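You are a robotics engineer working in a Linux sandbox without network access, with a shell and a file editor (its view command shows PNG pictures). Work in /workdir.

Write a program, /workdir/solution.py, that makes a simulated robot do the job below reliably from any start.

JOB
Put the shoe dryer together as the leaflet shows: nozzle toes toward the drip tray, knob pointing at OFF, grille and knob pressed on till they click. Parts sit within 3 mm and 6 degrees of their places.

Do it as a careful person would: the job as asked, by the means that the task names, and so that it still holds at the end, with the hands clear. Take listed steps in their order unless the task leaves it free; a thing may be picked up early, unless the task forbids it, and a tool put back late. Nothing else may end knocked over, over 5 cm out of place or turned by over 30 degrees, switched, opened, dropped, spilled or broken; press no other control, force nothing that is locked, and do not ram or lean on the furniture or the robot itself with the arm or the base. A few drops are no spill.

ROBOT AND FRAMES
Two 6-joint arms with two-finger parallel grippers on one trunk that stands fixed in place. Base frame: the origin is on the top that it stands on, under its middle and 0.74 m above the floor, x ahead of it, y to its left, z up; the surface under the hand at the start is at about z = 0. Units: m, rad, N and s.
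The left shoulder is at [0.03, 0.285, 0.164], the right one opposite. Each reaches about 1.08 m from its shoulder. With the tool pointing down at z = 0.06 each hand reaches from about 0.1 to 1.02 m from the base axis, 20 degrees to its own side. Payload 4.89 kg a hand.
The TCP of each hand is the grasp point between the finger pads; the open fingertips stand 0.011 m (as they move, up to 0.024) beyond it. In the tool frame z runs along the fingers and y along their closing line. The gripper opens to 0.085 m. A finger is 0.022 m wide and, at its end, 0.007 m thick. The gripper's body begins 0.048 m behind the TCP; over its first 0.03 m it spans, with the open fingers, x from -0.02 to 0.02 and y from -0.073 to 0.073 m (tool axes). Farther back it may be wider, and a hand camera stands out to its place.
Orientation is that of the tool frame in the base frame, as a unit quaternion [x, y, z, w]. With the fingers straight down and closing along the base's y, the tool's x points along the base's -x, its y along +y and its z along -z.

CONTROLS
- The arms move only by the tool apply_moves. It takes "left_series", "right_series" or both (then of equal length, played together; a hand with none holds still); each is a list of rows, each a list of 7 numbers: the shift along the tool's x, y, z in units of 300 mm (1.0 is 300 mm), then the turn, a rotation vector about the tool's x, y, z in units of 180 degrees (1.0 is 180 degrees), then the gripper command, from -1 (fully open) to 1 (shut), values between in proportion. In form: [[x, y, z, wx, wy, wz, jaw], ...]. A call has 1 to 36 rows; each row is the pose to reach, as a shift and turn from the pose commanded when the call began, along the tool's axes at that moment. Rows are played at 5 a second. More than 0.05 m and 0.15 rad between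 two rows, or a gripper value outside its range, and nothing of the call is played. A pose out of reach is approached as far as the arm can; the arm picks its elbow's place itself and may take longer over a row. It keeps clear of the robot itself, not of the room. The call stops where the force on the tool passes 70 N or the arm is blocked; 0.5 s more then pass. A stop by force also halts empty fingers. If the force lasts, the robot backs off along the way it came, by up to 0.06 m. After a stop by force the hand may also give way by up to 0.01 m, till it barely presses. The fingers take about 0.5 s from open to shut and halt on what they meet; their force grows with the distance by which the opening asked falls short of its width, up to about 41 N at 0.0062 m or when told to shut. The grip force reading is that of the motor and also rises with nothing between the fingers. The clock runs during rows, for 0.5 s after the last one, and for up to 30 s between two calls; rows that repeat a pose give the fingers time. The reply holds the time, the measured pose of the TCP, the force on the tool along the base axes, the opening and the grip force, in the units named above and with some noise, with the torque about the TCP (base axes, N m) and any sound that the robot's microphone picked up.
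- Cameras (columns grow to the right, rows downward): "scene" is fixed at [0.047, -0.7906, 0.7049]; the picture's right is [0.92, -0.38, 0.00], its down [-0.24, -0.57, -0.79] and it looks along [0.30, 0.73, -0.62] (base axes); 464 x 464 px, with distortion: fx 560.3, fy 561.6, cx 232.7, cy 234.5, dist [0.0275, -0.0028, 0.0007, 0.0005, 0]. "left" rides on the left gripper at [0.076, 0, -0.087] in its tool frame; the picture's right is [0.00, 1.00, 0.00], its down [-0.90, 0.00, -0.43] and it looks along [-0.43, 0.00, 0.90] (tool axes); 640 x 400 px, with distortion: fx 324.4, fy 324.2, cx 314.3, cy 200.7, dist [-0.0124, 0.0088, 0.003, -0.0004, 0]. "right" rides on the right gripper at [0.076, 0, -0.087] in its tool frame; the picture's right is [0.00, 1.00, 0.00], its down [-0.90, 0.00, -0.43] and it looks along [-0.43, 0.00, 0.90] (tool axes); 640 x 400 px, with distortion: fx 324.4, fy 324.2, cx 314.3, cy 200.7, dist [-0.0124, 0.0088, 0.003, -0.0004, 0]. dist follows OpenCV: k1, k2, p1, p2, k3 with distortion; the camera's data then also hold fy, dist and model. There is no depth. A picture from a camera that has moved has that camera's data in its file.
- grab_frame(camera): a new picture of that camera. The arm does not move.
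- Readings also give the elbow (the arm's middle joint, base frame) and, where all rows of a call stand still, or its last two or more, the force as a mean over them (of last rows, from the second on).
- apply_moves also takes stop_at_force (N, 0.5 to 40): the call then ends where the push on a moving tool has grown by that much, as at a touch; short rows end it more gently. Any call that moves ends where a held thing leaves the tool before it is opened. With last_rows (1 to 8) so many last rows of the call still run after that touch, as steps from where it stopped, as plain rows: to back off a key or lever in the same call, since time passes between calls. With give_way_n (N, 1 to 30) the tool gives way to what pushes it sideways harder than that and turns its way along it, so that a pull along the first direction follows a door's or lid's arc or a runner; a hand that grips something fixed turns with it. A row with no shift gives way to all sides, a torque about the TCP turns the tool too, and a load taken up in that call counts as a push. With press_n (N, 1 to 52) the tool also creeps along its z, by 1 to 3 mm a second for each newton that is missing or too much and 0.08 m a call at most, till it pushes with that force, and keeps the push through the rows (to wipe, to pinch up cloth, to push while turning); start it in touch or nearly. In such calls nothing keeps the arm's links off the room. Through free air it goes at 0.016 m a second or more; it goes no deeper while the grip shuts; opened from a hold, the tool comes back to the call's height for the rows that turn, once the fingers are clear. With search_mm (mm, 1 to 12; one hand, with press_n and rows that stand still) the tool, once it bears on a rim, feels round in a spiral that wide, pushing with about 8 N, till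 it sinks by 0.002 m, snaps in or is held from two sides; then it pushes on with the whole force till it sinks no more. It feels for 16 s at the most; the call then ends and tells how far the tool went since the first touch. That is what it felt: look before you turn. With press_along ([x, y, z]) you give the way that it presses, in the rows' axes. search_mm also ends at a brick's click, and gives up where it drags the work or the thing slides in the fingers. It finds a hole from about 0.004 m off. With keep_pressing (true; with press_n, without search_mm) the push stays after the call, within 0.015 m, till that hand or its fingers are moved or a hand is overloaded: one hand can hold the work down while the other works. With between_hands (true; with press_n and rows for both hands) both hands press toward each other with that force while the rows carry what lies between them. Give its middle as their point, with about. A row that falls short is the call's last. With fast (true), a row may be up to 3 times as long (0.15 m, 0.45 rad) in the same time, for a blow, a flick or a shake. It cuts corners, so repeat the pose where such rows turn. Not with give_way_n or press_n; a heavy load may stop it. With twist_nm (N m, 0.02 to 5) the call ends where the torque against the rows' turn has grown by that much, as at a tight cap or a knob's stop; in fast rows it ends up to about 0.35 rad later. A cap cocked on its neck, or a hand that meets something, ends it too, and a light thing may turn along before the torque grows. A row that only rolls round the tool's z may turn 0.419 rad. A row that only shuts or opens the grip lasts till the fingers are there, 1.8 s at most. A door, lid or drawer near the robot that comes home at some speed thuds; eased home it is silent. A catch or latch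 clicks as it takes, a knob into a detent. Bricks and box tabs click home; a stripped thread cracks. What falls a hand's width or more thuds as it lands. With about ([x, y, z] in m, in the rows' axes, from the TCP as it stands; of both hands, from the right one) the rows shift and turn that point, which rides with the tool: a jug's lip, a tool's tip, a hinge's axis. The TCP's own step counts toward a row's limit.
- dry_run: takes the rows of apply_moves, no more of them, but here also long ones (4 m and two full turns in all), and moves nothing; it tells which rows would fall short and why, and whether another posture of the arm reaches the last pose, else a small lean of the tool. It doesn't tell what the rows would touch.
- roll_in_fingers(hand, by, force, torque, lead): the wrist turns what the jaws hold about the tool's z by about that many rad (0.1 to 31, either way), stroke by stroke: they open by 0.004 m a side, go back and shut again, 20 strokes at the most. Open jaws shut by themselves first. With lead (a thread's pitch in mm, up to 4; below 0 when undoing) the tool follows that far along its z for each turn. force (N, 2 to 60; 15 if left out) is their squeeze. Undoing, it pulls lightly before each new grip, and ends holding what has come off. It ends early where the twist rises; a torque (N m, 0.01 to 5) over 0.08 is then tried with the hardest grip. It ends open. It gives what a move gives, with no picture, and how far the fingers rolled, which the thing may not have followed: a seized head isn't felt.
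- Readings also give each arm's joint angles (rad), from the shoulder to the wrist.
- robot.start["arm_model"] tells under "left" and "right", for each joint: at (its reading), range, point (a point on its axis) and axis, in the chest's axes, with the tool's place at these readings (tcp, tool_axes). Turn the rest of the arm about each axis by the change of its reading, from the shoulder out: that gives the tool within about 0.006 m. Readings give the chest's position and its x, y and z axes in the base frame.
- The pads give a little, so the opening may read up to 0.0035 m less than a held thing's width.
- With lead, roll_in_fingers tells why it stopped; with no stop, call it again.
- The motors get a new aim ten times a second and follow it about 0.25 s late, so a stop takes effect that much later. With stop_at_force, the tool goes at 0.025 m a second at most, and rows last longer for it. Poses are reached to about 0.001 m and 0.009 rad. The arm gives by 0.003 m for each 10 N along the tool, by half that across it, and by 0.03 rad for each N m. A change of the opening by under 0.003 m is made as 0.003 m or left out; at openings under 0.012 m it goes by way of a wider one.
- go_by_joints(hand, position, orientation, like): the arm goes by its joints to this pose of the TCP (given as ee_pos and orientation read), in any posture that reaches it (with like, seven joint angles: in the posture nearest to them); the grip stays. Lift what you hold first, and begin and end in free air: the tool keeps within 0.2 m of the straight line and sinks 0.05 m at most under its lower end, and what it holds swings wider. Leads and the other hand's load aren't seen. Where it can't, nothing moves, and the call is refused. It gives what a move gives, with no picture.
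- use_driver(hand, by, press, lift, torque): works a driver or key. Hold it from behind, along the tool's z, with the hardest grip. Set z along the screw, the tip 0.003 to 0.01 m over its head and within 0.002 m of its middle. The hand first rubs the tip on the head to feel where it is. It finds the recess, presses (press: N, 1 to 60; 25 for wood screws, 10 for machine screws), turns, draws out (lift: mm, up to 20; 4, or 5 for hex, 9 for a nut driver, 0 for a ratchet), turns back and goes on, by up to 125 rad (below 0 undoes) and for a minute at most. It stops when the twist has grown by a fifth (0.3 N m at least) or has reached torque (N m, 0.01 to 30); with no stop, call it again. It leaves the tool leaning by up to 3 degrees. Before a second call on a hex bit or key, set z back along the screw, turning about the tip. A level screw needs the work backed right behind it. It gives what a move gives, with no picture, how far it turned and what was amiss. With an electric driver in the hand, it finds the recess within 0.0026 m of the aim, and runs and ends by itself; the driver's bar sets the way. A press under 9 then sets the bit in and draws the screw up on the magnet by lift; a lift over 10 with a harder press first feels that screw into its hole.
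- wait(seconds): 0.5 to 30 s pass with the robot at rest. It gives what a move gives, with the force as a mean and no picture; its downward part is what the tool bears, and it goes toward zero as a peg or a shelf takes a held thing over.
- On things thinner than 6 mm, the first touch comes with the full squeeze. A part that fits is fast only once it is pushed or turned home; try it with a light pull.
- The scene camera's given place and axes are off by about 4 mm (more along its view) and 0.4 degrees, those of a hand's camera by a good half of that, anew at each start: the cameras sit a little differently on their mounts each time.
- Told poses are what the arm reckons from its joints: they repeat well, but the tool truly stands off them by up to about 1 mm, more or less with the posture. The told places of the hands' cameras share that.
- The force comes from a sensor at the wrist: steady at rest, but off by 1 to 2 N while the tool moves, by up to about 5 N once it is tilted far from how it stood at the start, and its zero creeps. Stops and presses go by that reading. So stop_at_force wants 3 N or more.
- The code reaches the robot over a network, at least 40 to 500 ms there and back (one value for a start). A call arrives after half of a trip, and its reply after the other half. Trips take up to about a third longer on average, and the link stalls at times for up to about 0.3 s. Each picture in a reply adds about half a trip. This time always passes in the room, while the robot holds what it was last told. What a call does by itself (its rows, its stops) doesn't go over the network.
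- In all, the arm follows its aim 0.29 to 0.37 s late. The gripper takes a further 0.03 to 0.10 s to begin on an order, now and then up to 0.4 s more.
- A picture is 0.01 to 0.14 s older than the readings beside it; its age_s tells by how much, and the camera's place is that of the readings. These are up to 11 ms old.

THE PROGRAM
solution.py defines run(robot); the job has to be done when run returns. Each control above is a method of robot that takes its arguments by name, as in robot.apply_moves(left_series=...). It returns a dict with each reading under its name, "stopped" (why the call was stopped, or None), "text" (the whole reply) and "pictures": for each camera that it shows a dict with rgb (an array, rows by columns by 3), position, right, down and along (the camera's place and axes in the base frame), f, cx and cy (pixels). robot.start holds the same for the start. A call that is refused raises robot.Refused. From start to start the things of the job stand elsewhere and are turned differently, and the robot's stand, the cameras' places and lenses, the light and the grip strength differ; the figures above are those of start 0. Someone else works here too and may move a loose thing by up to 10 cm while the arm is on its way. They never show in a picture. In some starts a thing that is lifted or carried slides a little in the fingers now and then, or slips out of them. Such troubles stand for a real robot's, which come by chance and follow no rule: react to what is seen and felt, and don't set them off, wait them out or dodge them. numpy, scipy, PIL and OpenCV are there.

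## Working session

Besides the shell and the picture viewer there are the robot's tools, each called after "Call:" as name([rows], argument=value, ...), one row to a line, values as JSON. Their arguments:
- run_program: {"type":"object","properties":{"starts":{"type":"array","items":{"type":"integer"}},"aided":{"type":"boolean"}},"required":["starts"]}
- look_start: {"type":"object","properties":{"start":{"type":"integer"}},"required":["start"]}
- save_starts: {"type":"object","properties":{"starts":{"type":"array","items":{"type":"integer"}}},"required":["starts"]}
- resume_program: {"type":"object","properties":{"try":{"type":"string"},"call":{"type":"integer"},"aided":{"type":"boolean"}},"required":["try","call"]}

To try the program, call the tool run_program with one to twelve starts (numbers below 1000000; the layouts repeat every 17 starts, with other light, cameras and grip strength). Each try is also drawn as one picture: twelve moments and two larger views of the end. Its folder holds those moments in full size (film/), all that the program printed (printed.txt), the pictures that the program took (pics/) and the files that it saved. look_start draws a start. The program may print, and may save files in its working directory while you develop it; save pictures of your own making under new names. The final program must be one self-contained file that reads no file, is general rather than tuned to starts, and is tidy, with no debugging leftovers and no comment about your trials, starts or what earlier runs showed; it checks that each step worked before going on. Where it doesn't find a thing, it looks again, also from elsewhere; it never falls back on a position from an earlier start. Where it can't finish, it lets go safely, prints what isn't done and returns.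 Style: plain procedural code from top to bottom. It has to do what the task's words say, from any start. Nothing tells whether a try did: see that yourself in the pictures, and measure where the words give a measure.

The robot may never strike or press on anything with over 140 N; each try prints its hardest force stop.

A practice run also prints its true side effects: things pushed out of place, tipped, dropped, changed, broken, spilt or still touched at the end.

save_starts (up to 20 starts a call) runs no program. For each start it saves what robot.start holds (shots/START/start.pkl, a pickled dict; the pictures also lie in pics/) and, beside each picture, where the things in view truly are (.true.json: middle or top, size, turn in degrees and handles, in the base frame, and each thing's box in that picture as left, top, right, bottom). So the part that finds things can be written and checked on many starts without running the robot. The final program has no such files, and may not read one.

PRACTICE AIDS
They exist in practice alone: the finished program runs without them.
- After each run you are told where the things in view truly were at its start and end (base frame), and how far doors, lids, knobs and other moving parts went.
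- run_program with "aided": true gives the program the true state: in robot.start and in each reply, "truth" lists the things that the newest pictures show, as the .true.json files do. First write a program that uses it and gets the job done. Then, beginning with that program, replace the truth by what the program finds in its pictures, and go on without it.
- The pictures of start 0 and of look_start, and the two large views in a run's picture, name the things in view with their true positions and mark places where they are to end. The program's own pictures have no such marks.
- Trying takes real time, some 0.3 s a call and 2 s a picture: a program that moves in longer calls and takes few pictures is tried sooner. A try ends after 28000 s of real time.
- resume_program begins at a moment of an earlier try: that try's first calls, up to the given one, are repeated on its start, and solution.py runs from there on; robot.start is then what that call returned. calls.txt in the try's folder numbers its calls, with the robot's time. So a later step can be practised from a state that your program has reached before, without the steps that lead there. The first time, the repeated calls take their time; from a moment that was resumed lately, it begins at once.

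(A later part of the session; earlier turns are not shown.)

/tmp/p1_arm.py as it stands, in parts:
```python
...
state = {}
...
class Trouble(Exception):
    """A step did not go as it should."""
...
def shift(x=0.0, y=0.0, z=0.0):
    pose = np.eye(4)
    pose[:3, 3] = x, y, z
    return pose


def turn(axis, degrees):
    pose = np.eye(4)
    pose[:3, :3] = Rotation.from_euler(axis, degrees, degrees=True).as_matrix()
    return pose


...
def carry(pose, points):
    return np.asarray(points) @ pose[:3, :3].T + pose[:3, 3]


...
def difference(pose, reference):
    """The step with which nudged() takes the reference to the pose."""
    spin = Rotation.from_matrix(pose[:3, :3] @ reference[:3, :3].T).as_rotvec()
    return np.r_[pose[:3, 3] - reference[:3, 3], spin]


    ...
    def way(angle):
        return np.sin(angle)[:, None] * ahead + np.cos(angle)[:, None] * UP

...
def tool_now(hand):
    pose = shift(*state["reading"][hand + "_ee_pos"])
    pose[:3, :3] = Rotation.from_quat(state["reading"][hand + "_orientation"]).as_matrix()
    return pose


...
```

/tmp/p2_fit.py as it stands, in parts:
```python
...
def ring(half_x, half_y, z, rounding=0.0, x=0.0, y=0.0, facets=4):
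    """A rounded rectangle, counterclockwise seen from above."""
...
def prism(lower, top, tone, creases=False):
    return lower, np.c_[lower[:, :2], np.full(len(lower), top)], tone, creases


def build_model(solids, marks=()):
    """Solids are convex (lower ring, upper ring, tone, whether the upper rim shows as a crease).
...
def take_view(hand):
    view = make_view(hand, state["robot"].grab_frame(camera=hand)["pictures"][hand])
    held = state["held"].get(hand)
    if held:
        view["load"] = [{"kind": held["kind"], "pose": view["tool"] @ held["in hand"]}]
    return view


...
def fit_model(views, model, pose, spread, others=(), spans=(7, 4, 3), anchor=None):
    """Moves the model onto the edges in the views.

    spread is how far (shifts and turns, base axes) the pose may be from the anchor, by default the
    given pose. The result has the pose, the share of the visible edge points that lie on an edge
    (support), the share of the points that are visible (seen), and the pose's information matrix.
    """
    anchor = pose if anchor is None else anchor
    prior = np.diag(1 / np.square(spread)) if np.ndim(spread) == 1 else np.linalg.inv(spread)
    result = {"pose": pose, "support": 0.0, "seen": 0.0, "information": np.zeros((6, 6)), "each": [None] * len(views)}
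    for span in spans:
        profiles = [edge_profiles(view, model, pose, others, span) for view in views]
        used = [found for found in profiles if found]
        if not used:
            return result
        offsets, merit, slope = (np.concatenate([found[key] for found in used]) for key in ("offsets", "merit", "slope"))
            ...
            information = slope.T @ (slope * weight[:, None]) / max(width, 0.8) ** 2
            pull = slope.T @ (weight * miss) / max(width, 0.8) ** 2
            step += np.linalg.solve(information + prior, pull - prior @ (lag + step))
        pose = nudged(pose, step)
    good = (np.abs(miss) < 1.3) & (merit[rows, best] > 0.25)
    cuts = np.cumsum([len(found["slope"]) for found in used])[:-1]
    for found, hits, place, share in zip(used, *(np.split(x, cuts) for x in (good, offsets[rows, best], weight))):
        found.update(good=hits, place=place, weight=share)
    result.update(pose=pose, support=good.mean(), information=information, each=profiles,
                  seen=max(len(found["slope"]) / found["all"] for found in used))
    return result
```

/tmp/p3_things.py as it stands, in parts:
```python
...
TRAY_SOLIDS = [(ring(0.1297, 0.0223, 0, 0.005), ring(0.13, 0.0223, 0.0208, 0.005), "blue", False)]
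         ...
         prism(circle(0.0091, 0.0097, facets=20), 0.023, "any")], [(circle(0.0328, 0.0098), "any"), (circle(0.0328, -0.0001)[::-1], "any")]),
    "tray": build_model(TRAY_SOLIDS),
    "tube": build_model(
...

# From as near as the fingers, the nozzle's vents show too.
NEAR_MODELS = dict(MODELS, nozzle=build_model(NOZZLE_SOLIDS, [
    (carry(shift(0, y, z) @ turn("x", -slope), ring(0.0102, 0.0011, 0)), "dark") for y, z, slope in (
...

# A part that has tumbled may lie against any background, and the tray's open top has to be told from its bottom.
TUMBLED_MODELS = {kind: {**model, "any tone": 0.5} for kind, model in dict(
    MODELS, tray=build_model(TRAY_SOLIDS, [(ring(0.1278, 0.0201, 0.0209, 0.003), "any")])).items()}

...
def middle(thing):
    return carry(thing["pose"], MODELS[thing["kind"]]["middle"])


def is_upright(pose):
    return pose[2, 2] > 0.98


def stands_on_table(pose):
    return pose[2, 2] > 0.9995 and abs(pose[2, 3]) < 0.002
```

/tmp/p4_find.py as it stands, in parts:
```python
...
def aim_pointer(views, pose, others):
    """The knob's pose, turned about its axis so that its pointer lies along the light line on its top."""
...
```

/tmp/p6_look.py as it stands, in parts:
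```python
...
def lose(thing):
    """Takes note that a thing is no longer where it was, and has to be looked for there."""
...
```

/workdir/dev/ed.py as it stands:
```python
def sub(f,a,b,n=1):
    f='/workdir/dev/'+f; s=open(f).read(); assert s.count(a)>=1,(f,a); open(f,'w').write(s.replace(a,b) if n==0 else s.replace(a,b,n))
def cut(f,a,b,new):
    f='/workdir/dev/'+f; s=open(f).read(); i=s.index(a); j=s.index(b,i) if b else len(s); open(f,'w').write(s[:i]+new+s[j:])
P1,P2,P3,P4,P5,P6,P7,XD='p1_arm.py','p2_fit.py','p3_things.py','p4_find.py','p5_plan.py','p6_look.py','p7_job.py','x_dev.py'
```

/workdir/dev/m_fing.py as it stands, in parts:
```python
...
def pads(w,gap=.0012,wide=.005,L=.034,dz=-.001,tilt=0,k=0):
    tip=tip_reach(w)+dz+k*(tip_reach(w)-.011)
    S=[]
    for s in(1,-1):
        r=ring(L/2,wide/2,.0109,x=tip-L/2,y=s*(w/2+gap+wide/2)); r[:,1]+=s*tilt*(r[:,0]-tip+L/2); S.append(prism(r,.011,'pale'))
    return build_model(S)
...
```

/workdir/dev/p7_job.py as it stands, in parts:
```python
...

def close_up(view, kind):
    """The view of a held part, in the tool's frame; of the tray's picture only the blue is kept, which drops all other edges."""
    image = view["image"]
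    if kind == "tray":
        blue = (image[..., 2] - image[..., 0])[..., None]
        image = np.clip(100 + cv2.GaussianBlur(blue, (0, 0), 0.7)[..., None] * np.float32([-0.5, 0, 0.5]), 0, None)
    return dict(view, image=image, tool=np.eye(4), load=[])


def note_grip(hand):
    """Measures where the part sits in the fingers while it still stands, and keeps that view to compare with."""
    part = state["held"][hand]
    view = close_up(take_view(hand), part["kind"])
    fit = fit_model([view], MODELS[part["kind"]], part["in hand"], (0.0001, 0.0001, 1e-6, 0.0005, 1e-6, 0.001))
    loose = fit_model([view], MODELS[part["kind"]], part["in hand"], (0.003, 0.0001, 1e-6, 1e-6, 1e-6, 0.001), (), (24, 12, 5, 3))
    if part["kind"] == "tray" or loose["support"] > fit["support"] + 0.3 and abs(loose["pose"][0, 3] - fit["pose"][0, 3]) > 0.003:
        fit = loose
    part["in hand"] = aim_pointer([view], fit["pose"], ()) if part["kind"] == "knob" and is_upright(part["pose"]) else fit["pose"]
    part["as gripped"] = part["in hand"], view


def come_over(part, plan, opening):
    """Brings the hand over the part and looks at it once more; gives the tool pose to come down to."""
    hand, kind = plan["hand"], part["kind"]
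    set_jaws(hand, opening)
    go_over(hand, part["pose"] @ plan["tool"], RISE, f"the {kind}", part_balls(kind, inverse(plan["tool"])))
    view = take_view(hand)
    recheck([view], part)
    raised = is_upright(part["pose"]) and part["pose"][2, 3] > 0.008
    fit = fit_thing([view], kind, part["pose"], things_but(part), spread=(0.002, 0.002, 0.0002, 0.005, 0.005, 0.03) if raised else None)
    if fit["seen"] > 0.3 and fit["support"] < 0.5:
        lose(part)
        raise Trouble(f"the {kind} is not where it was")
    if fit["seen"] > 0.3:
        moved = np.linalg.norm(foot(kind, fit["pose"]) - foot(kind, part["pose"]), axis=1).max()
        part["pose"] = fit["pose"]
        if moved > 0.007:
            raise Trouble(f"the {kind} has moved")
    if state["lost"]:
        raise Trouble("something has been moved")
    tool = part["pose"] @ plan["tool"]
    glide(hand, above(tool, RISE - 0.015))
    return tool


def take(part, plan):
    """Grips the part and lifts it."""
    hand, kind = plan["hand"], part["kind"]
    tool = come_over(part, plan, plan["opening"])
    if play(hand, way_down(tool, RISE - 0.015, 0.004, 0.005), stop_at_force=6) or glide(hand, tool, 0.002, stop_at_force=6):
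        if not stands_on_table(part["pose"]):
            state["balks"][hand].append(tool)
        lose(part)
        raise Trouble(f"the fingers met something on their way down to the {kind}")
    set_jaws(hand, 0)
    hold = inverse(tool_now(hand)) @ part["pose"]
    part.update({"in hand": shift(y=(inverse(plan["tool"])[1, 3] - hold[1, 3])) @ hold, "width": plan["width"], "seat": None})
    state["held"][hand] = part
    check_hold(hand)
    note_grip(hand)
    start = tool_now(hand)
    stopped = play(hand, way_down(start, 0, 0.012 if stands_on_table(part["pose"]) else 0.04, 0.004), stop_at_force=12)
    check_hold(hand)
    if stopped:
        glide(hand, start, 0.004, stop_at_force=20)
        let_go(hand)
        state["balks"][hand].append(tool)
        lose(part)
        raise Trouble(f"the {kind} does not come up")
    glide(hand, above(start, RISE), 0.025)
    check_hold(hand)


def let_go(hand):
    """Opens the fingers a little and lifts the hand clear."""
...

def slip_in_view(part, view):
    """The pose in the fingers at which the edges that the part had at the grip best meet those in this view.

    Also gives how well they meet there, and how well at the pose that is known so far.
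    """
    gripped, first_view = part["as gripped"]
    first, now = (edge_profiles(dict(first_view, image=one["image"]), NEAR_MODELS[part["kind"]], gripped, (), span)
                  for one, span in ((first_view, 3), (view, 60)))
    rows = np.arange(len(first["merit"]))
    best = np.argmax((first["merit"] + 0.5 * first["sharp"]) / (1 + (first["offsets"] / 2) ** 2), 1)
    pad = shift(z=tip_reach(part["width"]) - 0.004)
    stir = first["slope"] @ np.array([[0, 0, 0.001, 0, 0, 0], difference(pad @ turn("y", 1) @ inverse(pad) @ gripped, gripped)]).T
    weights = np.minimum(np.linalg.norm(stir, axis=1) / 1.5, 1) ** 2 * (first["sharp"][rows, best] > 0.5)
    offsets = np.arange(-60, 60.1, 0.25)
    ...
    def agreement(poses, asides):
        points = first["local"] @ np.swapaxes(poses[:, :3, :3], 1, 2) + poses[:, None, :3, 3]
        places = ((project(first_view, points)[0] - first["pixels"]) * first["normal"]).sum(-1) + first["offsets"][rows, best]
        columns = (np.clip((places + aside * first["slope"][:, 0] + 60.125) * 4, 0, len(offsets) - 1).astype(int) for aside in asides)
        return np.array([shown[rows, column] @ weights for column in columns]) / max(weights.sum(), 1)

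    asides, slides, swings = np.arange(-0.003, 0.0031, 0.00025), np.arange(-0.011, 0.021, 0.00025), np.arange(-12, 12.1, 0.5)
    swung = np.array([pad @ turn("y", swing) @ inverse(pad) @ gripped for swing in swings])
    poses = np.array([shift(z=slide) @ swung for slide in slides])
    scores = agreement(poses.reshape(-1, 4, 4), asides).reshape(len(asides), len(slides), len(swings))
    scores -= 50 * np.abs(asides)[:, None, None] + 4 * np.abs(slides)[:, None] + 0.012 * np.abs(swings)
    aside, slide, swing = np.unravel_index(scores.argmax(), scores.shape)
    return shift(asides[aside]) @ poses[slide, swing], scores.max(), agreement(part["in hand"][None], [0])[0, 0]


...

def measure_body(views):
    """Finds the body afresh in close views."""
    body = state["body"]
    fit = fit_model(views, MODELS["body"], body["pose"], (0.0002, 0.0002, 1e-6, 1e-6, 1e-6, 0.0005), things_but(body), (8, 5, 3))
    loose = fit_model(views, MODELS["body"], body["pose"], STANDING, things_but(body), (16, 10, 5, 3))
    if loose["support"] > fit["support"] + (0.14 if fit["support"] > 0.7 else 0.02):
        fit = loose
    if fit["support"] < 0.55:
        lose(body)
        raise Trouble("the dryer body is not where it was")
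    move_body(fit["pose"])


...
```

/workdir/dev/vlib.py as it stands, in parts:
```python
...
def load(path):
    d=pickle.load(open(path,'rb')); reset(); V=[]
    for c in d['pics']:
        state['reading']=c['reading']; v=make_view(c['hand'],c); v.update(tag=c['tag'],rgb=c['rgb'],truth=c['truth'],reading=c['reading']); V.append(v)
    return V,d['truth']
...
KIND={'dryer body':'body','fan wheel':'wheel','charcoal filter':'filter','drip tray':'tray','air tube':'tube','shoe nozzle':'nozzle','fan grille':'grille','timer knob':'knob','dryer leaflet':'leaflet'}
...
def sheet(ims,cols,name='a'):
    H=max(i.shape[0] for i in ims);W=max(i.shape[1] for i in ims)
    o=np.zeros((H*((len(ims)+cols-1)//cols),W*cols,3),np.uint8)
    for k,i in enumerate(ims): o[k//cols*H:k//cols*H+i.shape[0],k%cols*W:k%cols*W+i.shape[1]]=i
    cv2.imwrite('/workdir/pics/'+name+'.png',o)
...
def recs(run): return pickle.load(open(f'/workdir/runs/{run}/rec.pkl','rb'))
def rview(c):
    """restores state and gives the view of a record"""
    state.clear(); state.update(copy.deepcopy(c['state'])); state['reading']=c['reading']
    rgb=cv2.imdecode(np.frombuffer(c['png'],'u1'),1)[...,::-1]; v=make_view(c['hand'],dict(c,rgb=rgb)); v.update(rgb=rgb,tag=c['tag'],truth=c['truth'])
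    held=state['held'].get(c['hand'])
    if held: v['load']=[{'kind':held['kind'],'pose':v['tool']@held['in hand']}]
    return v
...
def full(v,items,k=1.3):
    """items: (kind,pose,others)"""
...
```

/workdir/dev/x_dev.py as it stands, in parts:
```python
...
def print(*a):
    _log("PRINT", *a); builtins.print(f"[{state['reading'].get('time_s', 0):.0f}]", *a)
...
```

```bash
cd /workdir; export OMP_NUM_THREADS=1 OPENBLAS_NUM_THREADS=1; cat > dev/t2.py <<'EOF'
exec(open('/workdir/dev/ed.py').read())
sub(P2,'''    result.update(pose=pose, support=good.mean(), information=information, each=profiles,
''','''    on_ends = good[np.abs(np.concatenate([found["local"][:, 0] for found in used])) > model.get("ends", np.inf)]
    support = min(good.mean(), 0.25 + on_ends.mean()) if len(on_ends) > 4 else good.mean()
    result.update(pose=pose, support=support, information=information, each=profiles,
''')
sub(P2,'''    (support), the share of the points that are visible (seen), and the pose's information matrix.
''','''    (support), the share of the points that are visible (seen), and the pose's information matrix.
    A long thing's sides fit anywhere along its length, so its support is limited by that of its ends.
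''')
sub(P3,'''    "tray": build_model(TRAY_SOLIDS),''','''    "tray": dict(build_model(TRAY_SOLIDS), ends=0.126),''')
sub(P3,'''TUMBLED_MODELS = {kind: {**model, "any tone": 0.5} for kind, model in dict(
    MODELS, tray=build_model(TRAY_SOLIDS, [(ring(0.1278, 0.0201, 0.0209, 0.003), "any")])).items()}''',
'''TUMBLED_MODELS = {kind: {**model, "any tone": 0.5} for kind, model in MODELS.items()}
TUMBLED_MODELS["tray"].update(build_model(TRAY_SOLIDS, [(ring(0.1278, 0.0201, 0.0209, 0.003), "any")]))''')
EOF
python3 dev/t2.py
cat > dev/mk_grips.py <<'EOF'
exec(open('/workdir/dev/vlib.py').read())
D=[]
for d in sorted(glob.glob('/workdir/runs/0[12]*/rec.pkl')):
    run=d.split('/')[-2]
    if run<'018': continue
    for k,c in enumerate(recs(run)):
        if c['tag'].endswith('note_grip') and c.get('truth'): D.append((run,k,c))
pickle.dump(D,open('/workdir/dev/grips.pkl','wb')); print(len(D))
EOF
python3 dev/mk_grips.py; ls -la dev/grips.pkl
cat > dev/t_grips.py <<'EOF'
exec(open('/workdir/dev/vlib.py').read())
D=pickle.load(open('/workdir/dev/grips.pkl','rb')); O={}
_f=fit_model; L=[]
def fit_model(*a,**k):
    o=_f(*a,**k); L.append(o); return o
for run,k,c in D:
    v=rview(c); h=v['hand']; take_view=lambda hand: v; part=state['held'][h]; L.clear(); state.setdefault('lost',[])
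    try: note_grip(h); tr=''
    except Trouble as e: tr='TROUBLE'
    P=v['tool']@part['in hand']; ts=[t for t in c['truth'] if KIND.get(t['name'])==part['kind']]
    if not ts: continue
    C=carry(P,MODELS[part['kind']]['corners']); m=(C.min(0)+C.max(0))/2 if not is_upright(P) else carry(P,MODELS[part['kind']]['middle'])
    e=min(np.linalg.norm((m-t['centre'])[:2]) for t in ts)*1000
    s=max(L[0]['support'],L[1]['support']); O.setdefault(part['kind'],[]).append((round(s,2),round(L[0]['seen'],2),round(e,1),int(is_upright(P)),run[1:3]+run[9:],k,tr))
for kind,o in O.items():
    o.sort(); print(kind,len(o),'median',o[len(o)//2][0]); print('  low',*[' '.join(map(str,x))+';' for x in o[:9]]); print('  far',*[' '.join(map(str,x))+';' for x in o if x[2]>3.5 and x[3]][:12])
EOF
python3 dev/t_grips.py
```

```text
662
-rw-r--r-- 1 agent agent 201608513 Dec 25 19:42 dev/grips.pkl
filter 72 median 0.9
  low 0.12 0.3 6.5 0 2168 20 ; 0.56 0.59 1.0 1 1846 24 ; 0.6 0.59 0.5 1 2474 27 ; 0.6 0.82 0.1 0 206 36 ; 0.64 0.59 0.7 1 206 20 ; 0.66 0.59 0.7 1 1949 20 ; 0.67 0.6 0.4 1 1950 20 ; 0.68 0.59 0.7 1 2470 20 ; 0.68 0.6 0.7 1 1940 20 ;
  far 0.76 0.58 6.0 1 2168 23 ; 0.81 0.59 7.6 1 2168 33 ;
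wheel 55 median 0.92
  low 0.68 0.61 0.0 1 1845 27 ; 0.81 0.5 0.6 1 2014 25 ; 0.84 0.51 0.2 1 1950 25 ; 0.84 0.54 0.5 1 2462 35 ; 0.86 0.51 0.7 1 2475 31 ; 0.86 0.51 1.2 1 2474 37 ; 0.87 0.51 0.5 1 1953 25 ; 0.87 0.51 0.6 1 1848 25 ; 0.87 0.52 0.5 1 1940 28 ;
  far
knob 75 median 0.62
  low 0.4 0.67 1.3 1 2150 116 ; 0.44 0.63 1.0 1 1964 30 ; 0.48 0.62 0.4 1 2014 41 ; 0.49 0.66 0.1 1 206 52 ; 0.51 0.62 1.4 1 2471 45 ; 0.51 0.64 1.0 1 1949 30 ; 0.53 0.63 0.3 1 2150 50 ; 0.54 0.63 0.9 1 2016 29 ; 0.56 0.64 1.2 1 1845 34 ;
  far
grille 61 median 0.9
  low 0.77 0.62 0.6 1 2462 56 ; 0.79 0.62 0.7 1 2155 60 ; 0.8 0.6 0.2 1 1837 39 ; 0.8 0.6 1.1 1 1841 39 ; 0.8 0.61 0.2 1 1942 40 ; 0.81 0.6 0.3 1 1836 39 ; 0.81 0.6 0.7 1 1845 41 ; 0.81 0.62 0.9 1 2472 52 ; 0.82 0.63 0.7 1 2455 56 ;
  far
tray 75 median 0.61
  low 0.16 0.31 54.1 1 2450 47 ; 0.28 0.31 0.2 1 2167 41 ; 0.38 0.31 1.0 1 2013 41 ; 0.41 0.26 49.6 0 2450 65 ; 0.5 0.31 1.3 1 2155 65 ; 0.51 0.31 0.4 1 2014 65 ; 0.51 0.32 0.4 1 2016 61 ; 0.51 0.36 0.5 1 202 53 ; 0.52 0.31 1.1 1 2474 53 ;
  far 0.16 0.31 54.1 1 2450 47 ;
tube 210 median 0.71
  low 0.37 0.37 0.6 1 1834 61 ; 0.4 0.52 0.8 1 1836 60 ; 0.41 0.56 1.0 1 1843 69 ; 0.43 0.54 0.8 1 1961 51 ; 0.45 0.74 1.3 0 1838 100 ; 0.47 0.53 2.2 0 1838 98 ; 0.47 0.55 0.5 1 1846 55 ; 0.47 0.55 1.4 1 2473 90 ; 0.48 0.52 0.5 1 1843 59 ;
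  far
nozzle 114 median 0.94
  low 0.24 0.38 0.5 0 1845 99 ; 0.38 0.7 2.6 0 208 99 ; 0.39 0.43 0.6 1 2013 87 ; 0.49 0.62 0.1 1 1847 66 ; 0.49 0.62 0.5 1 1841 76 ; 0.59 0.6 0.9 1 1841 71 ; 0.59 0.63 0.7 1 1838 107 ; 0.6 0.63 0.7 1 1837 93 ; 0.6 0.64 0.3 1 1835 68 ;
  far
```

```bash
cd /workdir; export OMP_NUM_THREADS=1 OPENBLAS_NUM_THREADS=1; cat > dev/e.py <<'EOF'
exec(open('/workdir/dev/vlib.py').read())
D=pickle.load(open('/workdir/dev/grips.pkl','rb')); ims=[]
for run,k,c in D:
    if (run[1:3]+run[9:],k) in (('2168',20),('2168',23),('2168',33),('2167',41),('2013',41),('1845',99)):
        v=rview(c); h=v['hand']; take_view=lambda hand: v; part=state['held'][h]; note_grip(h); v['load']=[]
        im=full(v,[(part['kind'],v['tool']@part['in hand'],())],1.0); cv2.putText(im,run+' '+str(k),(5,25),0,.7,(0,255,255),2); ims.append(im)
        print(run,k,[(t['centre'],t['tilt'],t['yaw']) for t in c['truth'] if KIND.get(t['name'])==part['kind']],middle({'kind':part['kind'],'pose':v['tool']@part['in hand']}).round(4))
sheet(ims,3)
EOF
python3 dev/e.py
```

```text
018_start45 99 [([0.412, -0.172, 0.029], 136, 26.0), ([0.266, 0.054, 0.259], 0, 90.0)] [ 0.4136 -0.1751  0.0297]
020_start13 41 [([0.238, 0.417, 0.011], 1, -100.0)] [0.237  0.4172 0.0105]
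021_start67 41 [([0.245, 0.421, 0.011], 0, -100.0)] [0.2452 0.4209 0.0104]
021_start68 20 [([0.459, 0.239, 0.027], 0, 163.0)] [0.4576 0.2326 0.0343]
021_start68 23 [([0.48, 0.266, 0.035], 90, 0.0)] [0.4796 0.26   0.0268]
021_start68 33 [([0.475, 0.26, 0.035], 90, 90.0)] [0.4826 0.2598 0.0267]
```

View /workdir/pics/a.png

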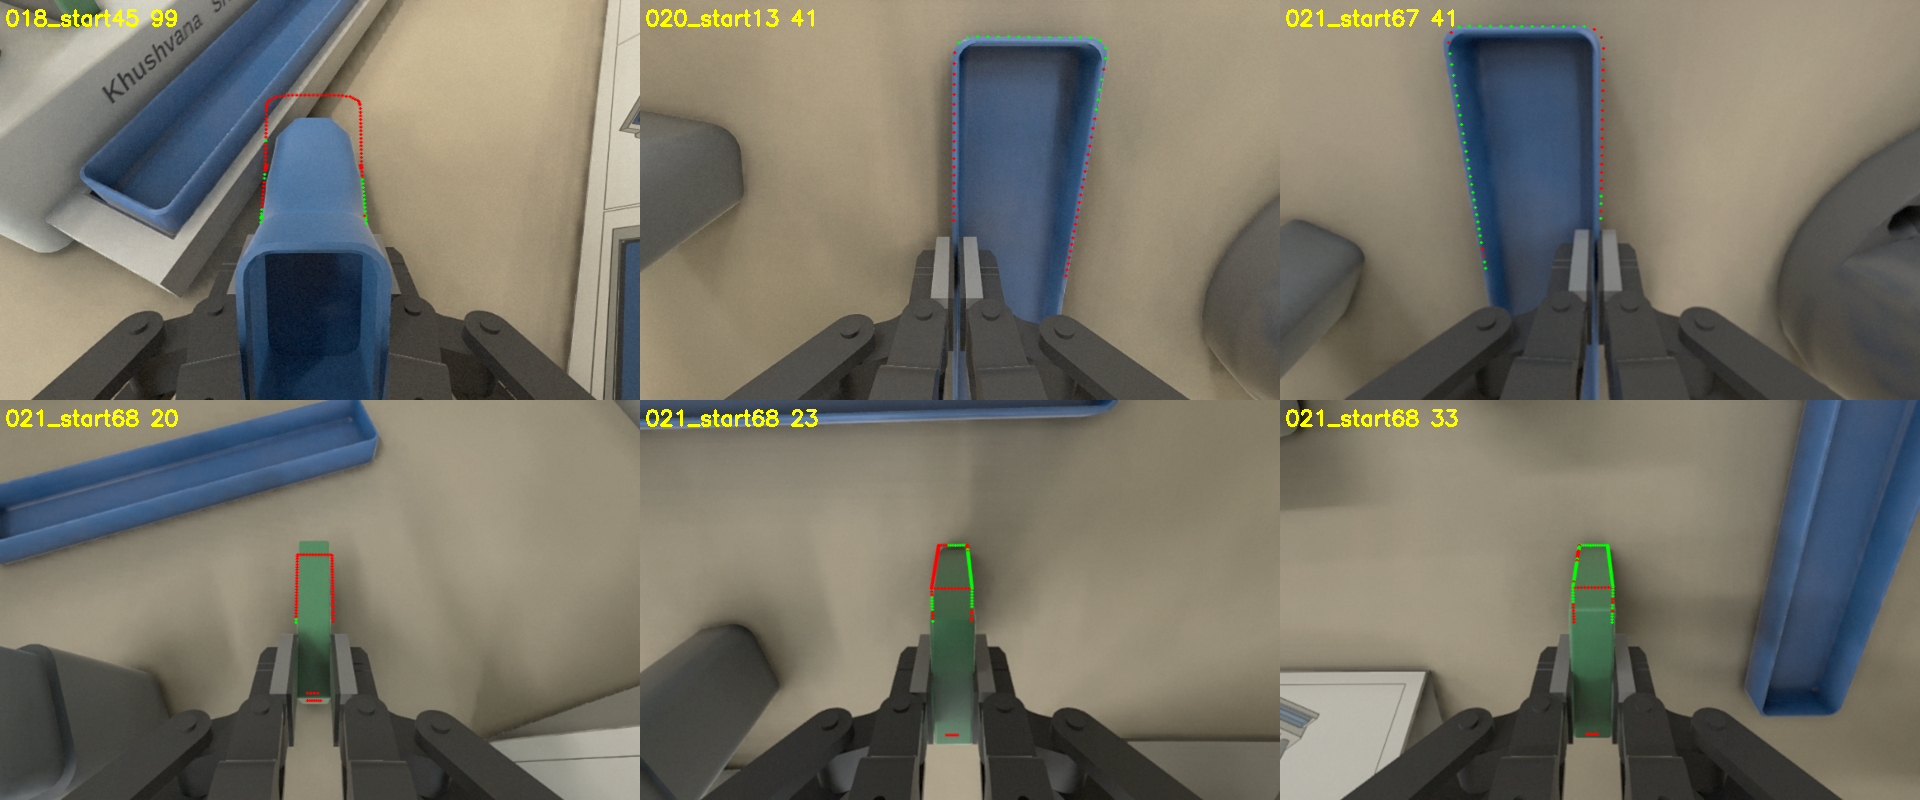

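```bash
cd /workdir; export OMP_NUM_THREADS=1 OPENBLAS_NUM_THREADS=1; cat > dev/e.py <<'EOF'
exec(open('/workdir/dev/vlib.py').read())
D=pickle.load(open('/workdir/dev/tray.pkl','rb')); O=[]
def yaw(P): return (np.degrees(np.arctan2(P[1,0],P[0,0]))+90)%180-90
for run,seq in D:
    if len(seq)<3 or abs(seq[0][1]['state']['held'][seq[0][1]['hand']]['pose'][2,3])>.002: continue
    o=[]
    for n,(k,c) in enumerate(seq[:3]):
        v=rview(c); h=v['hand']
        if n==0: P=state['held'][h]['in hand']; o.append(yaw(P))
        f=fit_model([close_up(v,'tray')],MODELS['tray'],P,(.003,.001,1e-6 if n==0 else .002,.02,1e-6 if n==0 else .03,.02),(),(24,12,5,3))
        Q=f['pose']; side=np.sign(P[1,3]); wall=carry(Q,np.array([[0,.0223,.0208],[0,-.0223,.0208]])); wall=wall[np.argmin(abs(wall[:,1]))]
        gx=-Q[0,3]/Q[0,0]; wall=wall+gx*Q[:3,0]
        o+= [yaw(Q),wall[1]*1000*side,f['support']]
    O.append(o)
O=np.array(O); np.set_printoptions(precision=2,suppress=True,linewidth=150); print(len(O)); print(O.mean(0)); print(O.std(0)); print(O.min(0)); print(np.corrcoef(O[:,[0,1,4,7]].T))
EOF
python3 dev/e.py; grep -n "tray" dev/p5_plan.py
```

```text
42
[-0.01  0.01 -0.72  0.8  -0.01 -1.3   0.97 -0.05 -1.42  0.96]
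[0.18 0.11 0.38 0.19 0.12 0.18 0.12 0.15 0.16 0.12]
[-0.47 -0.29 -1.41  0.13 -0.36 -1.73  0.22 -0.5  -1.82  0.22]
[[1.   0.08 0.02 0.18]
 [0.08 1.   0.37 0.11]
 [0.02 0.37 1.   0.67]
 [0.18 0.11 0.67 1.  ]]
14:    "tray": [(0, 0, 0.13, 0.0225, 0, 0.022, 0.003)],
29:    "tray": [((x, y, 0.018), [(0, way, 0)], 0.003, 0.0055, 0.005, float(x != 0))
42:LEANS = {"filter": 0, "wheel": 60, "knob": 45, "grille": 60, "tray": 45, "tube": 15, "nozzle": 20}
210:                   if part["kind"] != "tray" or (inverse(seat) @ goal @ grip["tool"])[1, 3] < 0]
```

```bash
cd /workdir; export OMP_NUM_THREADS=1 OPENBLAS_NUM_THREADS=1; sed -n 1,60p dev/p5_plan.py; cat > dev/e.py <<'EOF'
exec(open('/workdir/dev/vlib.py').read())
D=pickle.load(open('/workdir/dev/tray.pkl','rb'))
def yaw(P): return (np.degrees(np.arctan2(P[1,0],P[0,0]))+90)%180-90
for name,spread,spans in (('a',(.003,.0003,.006,1e-6,.08,.003),(30,16,8,4,3)),('b',(.003,.0001,.006,1e-6,.08,.001),(30,16,8,4,3)),('c',(.003,.0005,.006,.002,.08,.006),(30,16,8,4,3))):
  E=[]; bad=[]
  for run,seq in D:
    if len(seq)<2: continue
    for n,(k,c) in enumerate(seq):
        v=rview(c); h=v['hand']
        if n==0:
            P=state['held'][h]['in hand']; P=turn('z',-yaw(P))@P; P[1,3]=np.sign(P[1,3])*.021 if abs(P[2,2])>.9999 else P[1,3]; P0=P; continue
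        f=fit_model([close_up(v,'tray')],MODELS['tray'],P,spread,(),spans,anchor=P0); Q=f['pose']
        if f['support']>.5: P=Q
        t=[t for t in c['truth'] if 'tray' in t['name']]
        if not t: continue
        t=t[0]; W=v['tool']@Q; C=carry(W,MODELS['tray']['corners'])
        e=(carry(W,MODELS['tray']['middle'])-t['centre'])*1000; e[:2]=(v['tool'][:2,:2].T@e[:2])*[1,np.sign(P[1,3])]; e[2]+=.5
        lo=(C[:,2].min()-t['foot_top_z'][0])*1000; hi=(C[:,2].max()-t['foot_top_z'][1])*1000+1
        if f['support']>.5: E.append([e[0],e[1],e[2],lo,hi,f['support'],c['tag'].endswith('sight')])
        if f['support']<.75 or max(abs(lo),abs(hi))>3.5: bad.append(f"{run[1:3]}{run[9:]}:{k}{c['tag'].split('/')[-1][0]} s{f['support']:.2f} lo{lo:.0f} hi{hi:.0f} t{t['tilt']};")
  E=np.array(E)
  for s in (1,0):
    F=E[E[:,6]==s]; print(name,len(F),'mean',F[:,:6].mean(0).round(2),'sd',F[:,:6].std(0).round(2),'p90',np.percentile(abs(F[:,:5]),90,0).round(2))
  if name=='a': print(*bad)
EOF
python3 dev/e.py
```

```text
# ---------------------------------------------------------------- planning grips

# Rounded prisms (x, y, half x, half y, low, high, rounding) that wrap each kind of thing.
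BULK = {
    "body": [(0, 0, 0.16, 0.06, 0, 0.06, 0.012), (0, -0.086, 0.148, 0.034, 0, 0.014, 0), (0.07, -0.01, 0.003, 0.003, 0, 0.07, 0.003)]
    + [(0, y, 0.148, 0.003, 0, 0.025, 0) for y in (-0.117, -0.063)] + [(x, -0.09, 0.008, 0.03, 0, 0.025, 0) for x in (0.14, -0.14)]
    + [(x, 0, 0.015, 0.023, 0, 0.08, 0.006) for x in (0.12, -0.12)],
    "leaflet": [(0, 0, 0.21, 0.097, 0, 0.012, 0), (0, 0.047, 0.21, 0.05, 0, 0.16, 0)],
    "filter": [(0, 0, 0.007, 0.035, 0, 0.054, 0)],
    "wheel": [(0, 0, 0.032, 0.032, 0, 0.014, 0.032), (0, 0, 0.008, 0.008, 0.01, 0.027, 0.008)],
    "knob": [(0, 0, 0.016, 0.016, 0, 0.021, 0.016)],
    "grille": [(0, 0, 0.041, 0.041, 0, 0.01, 0.041), (0, 0, 0.009, 0.009, 0.006, 0.024, 0.009)],
    "tray": [(0, 0, 0.13, 0.0225, 0, 0.022, 0.003)],
    "tube": [(0, 0, 0.018, 0.026, 0, 0.095, 0.009)],
    "nozzle": [(0, -0.001, 0.02, 0.027, 0, 0.07, 0.009), (0, -0.024, 0.021, 0.03, 0.058, 0.099, 0.009)],
}
ACROSS, ALONG, ENDS = [(1, 0, 0), (-1, 0, 0)], [(0, 1, 0), (0, -1, 0)], [(0, 0, 1), (0, 0, -1)]
AROUND = [(np.cos(angle), np.sin(angle), 0) for angle in np.radians(np.arange(0, 360, 15))]

# Where the fingers can take a part: the point, the closing lines, the width there, how far the fingertips go
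# past the point, how low in the part's frame they may go (if it sets a limit), and how well the grip serves to fit it.
PINCHES = {
    "filter": [((0, 0, 0.048), ACROSS, 0.014, 0.007, 0, 1), ((0, 0, 0.034), ALONG, 0.0695, 0.005, 0, 0),
               ((0, 0, 0.027), ENDS, 0.0535, 0.005, 0, 0)] + [((0, y, 0.04), ACROSS, 0.014, 0.006, 0, 0) for y in (0, 0.022, -0.022)],
    "wheel": [((0, 0, 0.022), AROUND, 0.016, 0.006, 0.015, 1), ((0, 0, 0.003), AROUND, 0.064, 0.008, 0, 0)],
    "knob": [((0, 0, 0.011), AROUND, 0.031, 0.007, 0, 1), ((0, 0, 0.009), AROUND, 0.031, 0.002, 0, 0)],
    "grille": [((0, 0, 0.019), AROUND, 0.018, 0.005, 0.012, 1), ((0, 0, 0.0075), AROUND, 0.082, 0.007, 0, 0)],
    "tray": [((x, y, 0.018), [(0, way, 0)], 0.003, 0.0055, 0.005, float(x != 0))
             for x, way in ((0.05, -1), (-0.05, 1), (0, 1), (0, -1)) for y in (0.021, -0.021)]
    + [((x, 0, 0.012), ALONG, 0.045, 0.006, 0, 0) for x in (0.11, 0.05, 0, -0.05, -0.11)]
    + [((x, 0.015 * side, 0.01), ENDS, 0.021, 0.004, 0, 0) for x in (0.05, -0.05) for side in (1, -1)],
    "tube": [((0, 0, 0.062), ACROSS, 0.036, 0.012, 0, 1), ((0, 0, 0.062), ALONG, 0.052, 0.012, 0, 0.5)]
    + [((0, y, z), ACROSS, 0.036, depth, 0, 0) for z in (0.045, 0.018) for y, depth in ((0, 0.008), (0.012, 0.003), (-0.012, 0.003))]
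    + [((0, 0, z), ALONG, 0.052, depth, 0, 0) for z in (0.045, 0.018) for depth in (0.008, 0.0)],
    "nozzle": [((0, -0.011, 0.064), ACROSS[:1], 0.041, 0.015, 0, 1), ((0, -0.011, 0.064), ACROSS[1:], 0.041, 0.015, 0, 0.1),
               ((0, -0.003, 0.042), ACROSS, 0.039, 0.006, 0, 0), ((0, 0, 0.014), ACROSS, 0.036, 0.004, 0, 0),
               ((0, 0, 0.02), ALONG, 0.052, 0.005, 0, 0), ((0, 0, 0.014), ALONG, 0.052, 0.0, 0, 0)],
}

# The greatest lean, in degrees, at which a part that is let go on the table falls upright.
LEANS = {"filter": 0, "wheel": 60, "knob": 45, "grille": 60, "tray": 45, "tube": 15, "nozzle": 20}
TILTS = (0, 15, -15, 30, -30, 45, -45, 55, -55, 64, -64, 72, -72)
DRAG_OPENING = 0.012
RISE = 0.12
COLUMN = np.array([0, 0.012, 0.03, 0.055, 0.085, RISE])
CLUTTER = block(shift(), 1.0, 1.0, -0.1, 0.098)
HOME = {hand: np.array([-0.2 if hand == "right" else 0.0, -0.12, 1.62, 1.94, np.pi / 2, 0.0]) for hand in HANDS}
PARKS = np.array([(pan, lift, elbow, lift + elbow + 0.8, np.pi / 2, 0) for pan in (-0.7, 0, 0.3, 0.65, 1.0, 1.4)
                  for lift, elbow in ((-0.05, 1.2), (-0.4, 1.3), (0.3, 0.7))])


def blocks_of(thing, berth=0.002):
    blocks = [block(thing["pose"] @ shift(x, y), *size, berth) for x, y, *size in BULK[thing["kind"]]]
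    if thing["kind"] == "leaflet":
        blocks.append(block(thing["pose"] @ LEAFLET_FACE, 0.21, 0.15, -0.008, 0, 0, berth + 0.003))
    return blocks


def things_but(*left_out):
a 100 mean [ 0.11 -0.1   1.86  2.25  1.46  0.98] sd [0.56 0.4  1.75 5.08 1.87 0.04] p90 [0.81 0.69 2.32 2.84 2.71]
a 124 mean [ 0.19 -0.34  1.01  0.78  1.18  0.97] sd [0.52 0.53 0.88 0.99 2.15 0.05] p90 [0.86 0.89 1.73 1.78 1.82]
1844:41s s0.59 lo52 hi-16 t18; 1939:42s s0.97 lo4 hi0 t4; 1939:48f s0.89 lo-1 hi10 t0; 2168:68s s1.00 lo4 hi1 t2; 2450:48s s0.22 lo2 hi1 t0; 2450:49s s0.22 lo3 hi1 t0; 2450:50f s0.20 lo0 hi-3 t2; 2450:51f s0.20 lo-1 hi-4 t3; 2473:51f s0.59 lo-5 hi16 t4; 2473:52f s0.66 lo-2 hi11 t4; 2473:67f s0.81 lo-1 hi-7 t4; 2473:68f s0.92 lo3 hi-7 t4;
b 100 mean [ 0.12 -0.07  1.78  2.14  1.42  0.98] sd [0.56 0.4  1.76 5.07 1.86 0.04] p90 [0.81 0.67 2.24 2.63 2.6 ]
b 124 mean [ 0.19 -0.27  0.86  0.5   1.14  0.97] sd [0.53 0.5  0.79 1.13 2.1  0.07] p90 [0.87 0.83 1.63 1.7  1.81]
c 100 mean [ 0.11 -0.12  1.91  2.35  1.47  0.98] sd [0.56 0.4  1.73 5.01 1.88 0.04] p90 [0.81 0.72 2.38 3.03 2.68]
c 124 mean [ 0.18 -0.38  1.11  0.99  1.16  0.98] sd [0.53 0.53 0.9  0.84 1.82 0.03] p90 [0.84 0.98 1.84 2.05 1.82]
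```

```bash
cd /workdir; export OMP_NUM_THREADS=1 OPENBLAS_NUM_THREADS=1; cat > dev/t2.py <<'EOF'
exec(open('/workdir/dev/ed.py').read())
cut(P7,'def close_up(view, kind):','def come_over(','''def close_up(view):
    """The view in the tool's frame, with nothing held taken to hide anything."""
    return dict(view, tool=np.eye(4), load=[])


def fit_held_tray(view, pose, anchor):
    """Fits the tray in the fingers by its blue alone, which leaves out the edges of whatever lies behind it."""
    blue = cv2.GaussianBlur(view["image"][..., 2] - view["image"][..., 0], (0, 0), 0.7)
    view = dict(view, image=np.clip(100 + blue[..., None] * np.float32([-0.5, 0, 0.5]), 0, None))
    return fit_model([view], NEAR_MODELS["tray"], pose, (0.003, 0.0003, 0.006, 1e-6, 0.08, 0.003), (), (30, 16, 8, 4, 3), anchor)


def note_grip(hand):
    """Measures where the part sits in the fingers while it still stands, and keeps that view to compare with.

    Tells whether the part shows there as it should.
    """
    part, view = state["held"][hand], close_up(take_view(hand))
    model, pose = MODELS[part["kind"]], part["in hand"]
    if part["kind"] == "tray":
        check = fit_held_tray(view, pose, pose)
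        pose = shift((check["pose"][0, 3] - pose[0, 3]) * (check["support"] > 0.5)) @ pose
    else:
        fit = fit_model([view], model, pose, (0.0001, 0.0001, 1e-6, 0.0005, 1e-6, 0.001))
        loose = fit_model([view], model, pose, (0.003, 0.0001, 1e-6, 1e-6, 1e-6, 0.001), (), (24, 12, 5, 3))
        shifted = loose["support"] > fit["support"] + 0.3 and abs(loose["pose"][0, 3] - fit["pose"][0, 3]) > 0.003
        pose = (loose if shifted else fit)["pose"]
        check = fit_model([view], model, pose, (0.001, 0.001, 0.001, 0.01, 0.01, 0.02))
    part["in hand"] = aim_pointer([view], pose, ()) if part["kind"] == "knob" and is_upright(part["pose"]) else pose
    part["as gripped"] = part["in hand"], view
    return check["seen"] < 0.2 or check["support"] > 0.33


''')
sub(P7,'''    note_grip(hand)
    start = tool_now(hand)
''','''    if not note_grip(hand) and stands_on_table(part["pose"]):
        give_up_grip(hand, tool, f"the {kind} is not in the fingers as it should be")
    start = tool_now(hand)
''')
sub(P7,'''        let_go(hand)
        state["balks"][hand].append(tool)
        lose(part)
        raise Trouble(f"the {kind} does not come up")
''','''        give_up_grip(hand, tool, f"the {kind} does not come up")
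''')
sub(P7,'''def slip_in_view(part, view):
    """The pose in the fingers at which the edges that the part had at the grip best meet those in this view.

    Also gives how well they meet there, and how well at the pose that is known so far.
    """
''','''def give_up_grip(hand, tool, reason):
    """Leaves the gripped part where it is, to be looked at afresh and taken in another way."""
    part = state["held"][hand]
    let_go(hand)
    state["balks"][hand].append(tool)
    lose(part)
    raise Trouble(reason)


def slip_in_view(part, view):
    """The pose in the fingers at which the edges that the part had at the grip meet those in this view, and how well.

    The pose that is known so far is kept unless another one is clearly better.
    """
''')
cut(P7,'''    return shift(asides[aside]) @ poses[slide, swing], scores.max()''','def measure_body(','''    moved = agreement(part["in hand"][None], [0])[0, 0] < 0.65 * scores.max()
    return {"pose": shift(asides[aside]) @ poses[slide, swing] if moved else part["in hand"], "support": scores.max()}


def measure_held(hand, view):
    """Finds whether the part has slid, swung or turned between the pads."""
    part, near = state["held"][hand], close_up(view)
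    is_tray, gripped = part["kind"] == "tray", part["as gripped"][0]
    fit = fit_held_tray(near, part["in hand"], gripped) if is_tray else slip_in_view(part, near)
    if fit["support"] < (0.62 if is_tray else 0.3):
        raise Trouble(f"the {part['kind']} can't be made out in the fingers")
    part["in hand"] = aim_pointer([near], fit["pose"], ()) if part["kind"] == "knob" else fit["pose"]
    view["load"] = [{"kind": part["kind"], "pose": view["tool"] @ part["in hand"]}]
    if abs(difference(part["in hand"], gripped)[4]) > np.radians(6 if is_tray else 3.5):
        raise Trouble(f"the {part['kind']} has swung in the fingers")


''')
sub(P3,'''# From as near as the fingers, the nozzle's vents show too.
NEAR_MODELS = dict(MODELS, nozzle=''','''# From as near as the fingers, the nozzle's vents and the tray's rounded rim show too.
NEAR_MODELS = dict(MODELS, nozzle=''')
sub(P3,'''
# A part that has tumbled''','''NEAR_MODELS["tray"] = dict(build_model([prism(ring(0.13, 0.0225, 0, 0.005), 0.0213, "blue")]), ends=0.126)

# A part that has tumbled''')
EOF
python3 dev/t2.py; sed -i 's/s=max(L\[0\]\[.support.\],L\[1\]\[.support.\])/s=[o for o in L if o is not None][0 if part["kind"]=="tray" else 2]["support"]/' dev/t_grips.py; python3 dev/t_tray.py 1;  python3 dev/t_grips.py
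```

```text
018_start34 4 40n:x0.4,lo-0,hi-0,t0 41s:x0.2,lo-0,hi3,t0 42s:x0.9,lo-1,hi4,t2
018_start41 5 44n:x0.1,lo-0,hi0,t0 48f:x1.8,lo-1,hi-1,t1
018_start44 2 40n:x-0.3,lo-0,hi0,t0 TROUBLE can't be ma 41s:x-4.1,lo53,hi-24,t18
018_start46 4 44n:x0.2,lo-0,hi0,t0 45s:x0.2,lo0,hi3,t0 46s:x-0.7,lo3,hi-0,t1
019_start39 12 41n:x0.1,lo-0,hi0,t0 48f:x0.1,lo-2,hi8,t0
019_start49 2 40n:x0.2,lo-0,hi0,t0 TROUBLE has swung i 41s:x-0.2,lo3,hi-0,t9
021_start66 1 40n:x-4.8,lo-3,hi3,t0
021_start66 1 43n:x1.6,lo-2,hi2,t0
021_start66 1 52n:x-1.6,lo-2,hi1,t0
021_start66 1 55n:x-1.8,lo-2,hi1,t0
021_start66 1 58n:x-2.1,lo-3,hi2,t0
021_start66 1 67n:x-2.6,lo-3,hi2,t0
021_start66 1 70n:x-1.5,lo-2,hi2,t0
021_start66 1 73n:x-2.3,lo-2,hi1,t0
021_start66 1 76n:x-2.1,lo-3,hi2,t0
021_start66 1 79n:x-1.9,lo-2,hi1,t0
021_start66 1 82n:x-1.5,lo-2,hi1,t0
021_start68 4 67n:x-0.1,lo-0,hi-0,t0 68s:x-0.1,lo4,hi-1,t2
021_start69 4 51n:x-0.5,lo-0,hi-0,t0 54f:x-2.5,lo-0,hi-1,t0
024_start50 5 47n:x54.1,lo-0,hi-0,t0 TROUBLE can't be ma 48s:x53.9,lo1,hi0,t0 TROUBLE can't be ma 49s:x54.3,lo1,hi1,t0 TROUBLE can't be ma 50f:x54.0,lo-0,hi-5,t2 TROUBLE can't be ma 51f:x54.0,lo1,hi-12,t3
024_start50 1 57n:x53.3,lo0,hi-4,t3
024_start50 1 65n:x49.2,lo-1,hi-11,t13
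024_start72 8 57n:x0.0,lo-0,hi-0,t0 58s:x-0.3,lo3,hi-2,t3
024_start73 26 44n:x0.9,lo-0,hi0,t0 TROUBLE can't be ma 52f:x0.1,lo-2,hi10,t4 67f:x0.2,lo-2,hi-8,t4 68f:x0.2,lo2,hi-9,t4
024_start73 4 74n:x0.9,lo-0,hi0,t0 75s:x-0.3,lo0,hi3,t1 76s:x-0.3,lo3,hi-1,t1
grip 72 mean [0.67 0.5  0.17 0.6  0.57] p90 [1.58 1.15 0.28 2.1  1.86] max [4.8 1.6 1.5 3.1 5.4]
held 224 mean [0.42 0.39 0.63 0.94 0.94] p90 [0.86 0.75 1.1  1.49 1.62] max [ 4.1  2.2 15.1 52.8 23.6]
filter 72 median 0.91
  low 0.44 0.3 6.5 0 2168 20 ; 0.59 0.59 1.0 1 1846 24 ; 0.61 0.82 0.1 0 206 36 ; 0.62 0.59 0.5 1 2474 27 ; 0.63 0.59 0.7 1 206 20 ; 0.64 0.59 0.7 1 2150 20 ; 0.65 0.59 0.7 1 2470 20 ; 0.65 0.6 0.4 1 1950 20 ; 0.66 0.59 0.7 1 1949 20 ;
  far 0.79 0.58 6.0 1 2168 23 ; 0.8 0.59 7.6 1 2168 33 ;
wheel 55 median 0.93
  low 0.83 0.5 0.6 1 2014 25 ; 0.84 0.54 0.5 1 2462 35 ; 0.85 0.61 0.0 1 1845 27 ; 0.86 0.51 0.5 1 1953 25 ; 0.86 0.51 0.7 1 2475 31 ; 0.87 0.52 0.6 1 2165 25 ; 0.87 0.6 0.2 1 2474 32 ; 0.88 0.51 0.2 1 1950 25 ; 0.88 0.51 1.2 1 2474 37 ;
  far
knob 75 median 0.9
  low 0.57 0.67 1.3 1 2150 116 ; 0.68 0.62 0.4 1 2014 41 ; 0.68 0.76 0.7 1 206 60 ; 0.71 0.64 1.2 1 1845 34 ; 0.72 0.75 0.7 1 203 40 ; 0.74 0.62 1.4 1 2169 41 ; 0.75 0.66 0.1 1 206 52 ; 0.75 0.67 1.2 1 2150 30 ; 0.75 0.7 1.2 1 207 30 ;
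  far
grille 61 median 0.9
  low 0.76 0.62 0.6 1 2462 56 ; 0.8 0.6 0.2 1 1837 39 ; 0.8 0.61 0.2 1 1942 40 ; 0.8 0.63 0.7 1 2455 56 ; 0.81 0.6 0.3 1 1836 39 ; 0.81 0.6 0.7 1 1845 41 ; 0.81 0.6 1.1 1 1841 39 ; 0.81 0.62 0.7 1 2155 60 ; 0.81 0.62 0.9 1 2472 52 ;
  far
tray 75 median 0.98
  low 0.2 0.31 54.1 1 2450 47 ; 0.85 0.26 53.3 0 2450 57 ; 0.86 0.35 0.5 1 1834 40 ; 0.88 0.34 0.4 1 1836 44 ; 0.9 0.25 49.3 0 2450 65 ; 0.95 0.31 0.3 1 207 46 ; 0.95 0.31 0.5 1 205 40 ; 0.95 0.31 0.7 1 2016 53 ; 0.95 0.31 1.0 1 1845 46 ;
  far 0.2 0.31 54.1 1 2450 47 ;
tube 210 median 0.78
  low 0.43 0.37 0.6 1 1834 61 ; 0.46 0.53 2.2 0 1838 98 ; 0.47 0.74 1.3 0 1838 100 ; 0.51 0.54 0.8 1 1961 51 ; 0.51 0.65 0.5 1 2168 88 ; 0.55 0.55 1.4 1 2473 90 ; 0.55 0.66 0.1 1 2468 68 ; 0.57 0.55 0.7 1 1844 69 ; 0.58 0.47 0.6 1 1949 69 ;
  far
nozzle 114 median 0.96
  low 0.25 0.38 0.5 0 1845 99 ; 0.38 0.43 0.6 1 2013 87 ; 0.57 0.62 0.1 1 1847 66 ; 0.57 0.63 0.7 1 1837 93 ; 0.57 0.64 0.3 1 1835 68 ; 0.6 0.62 0.7 1 1845 107 ; 0.6 0.63 0.7 1 1838 107 ; 0.63 0.64 0.3 1 1837 86 ; 0.63 0.64 1.3 1 1846 70 ;
  far
```

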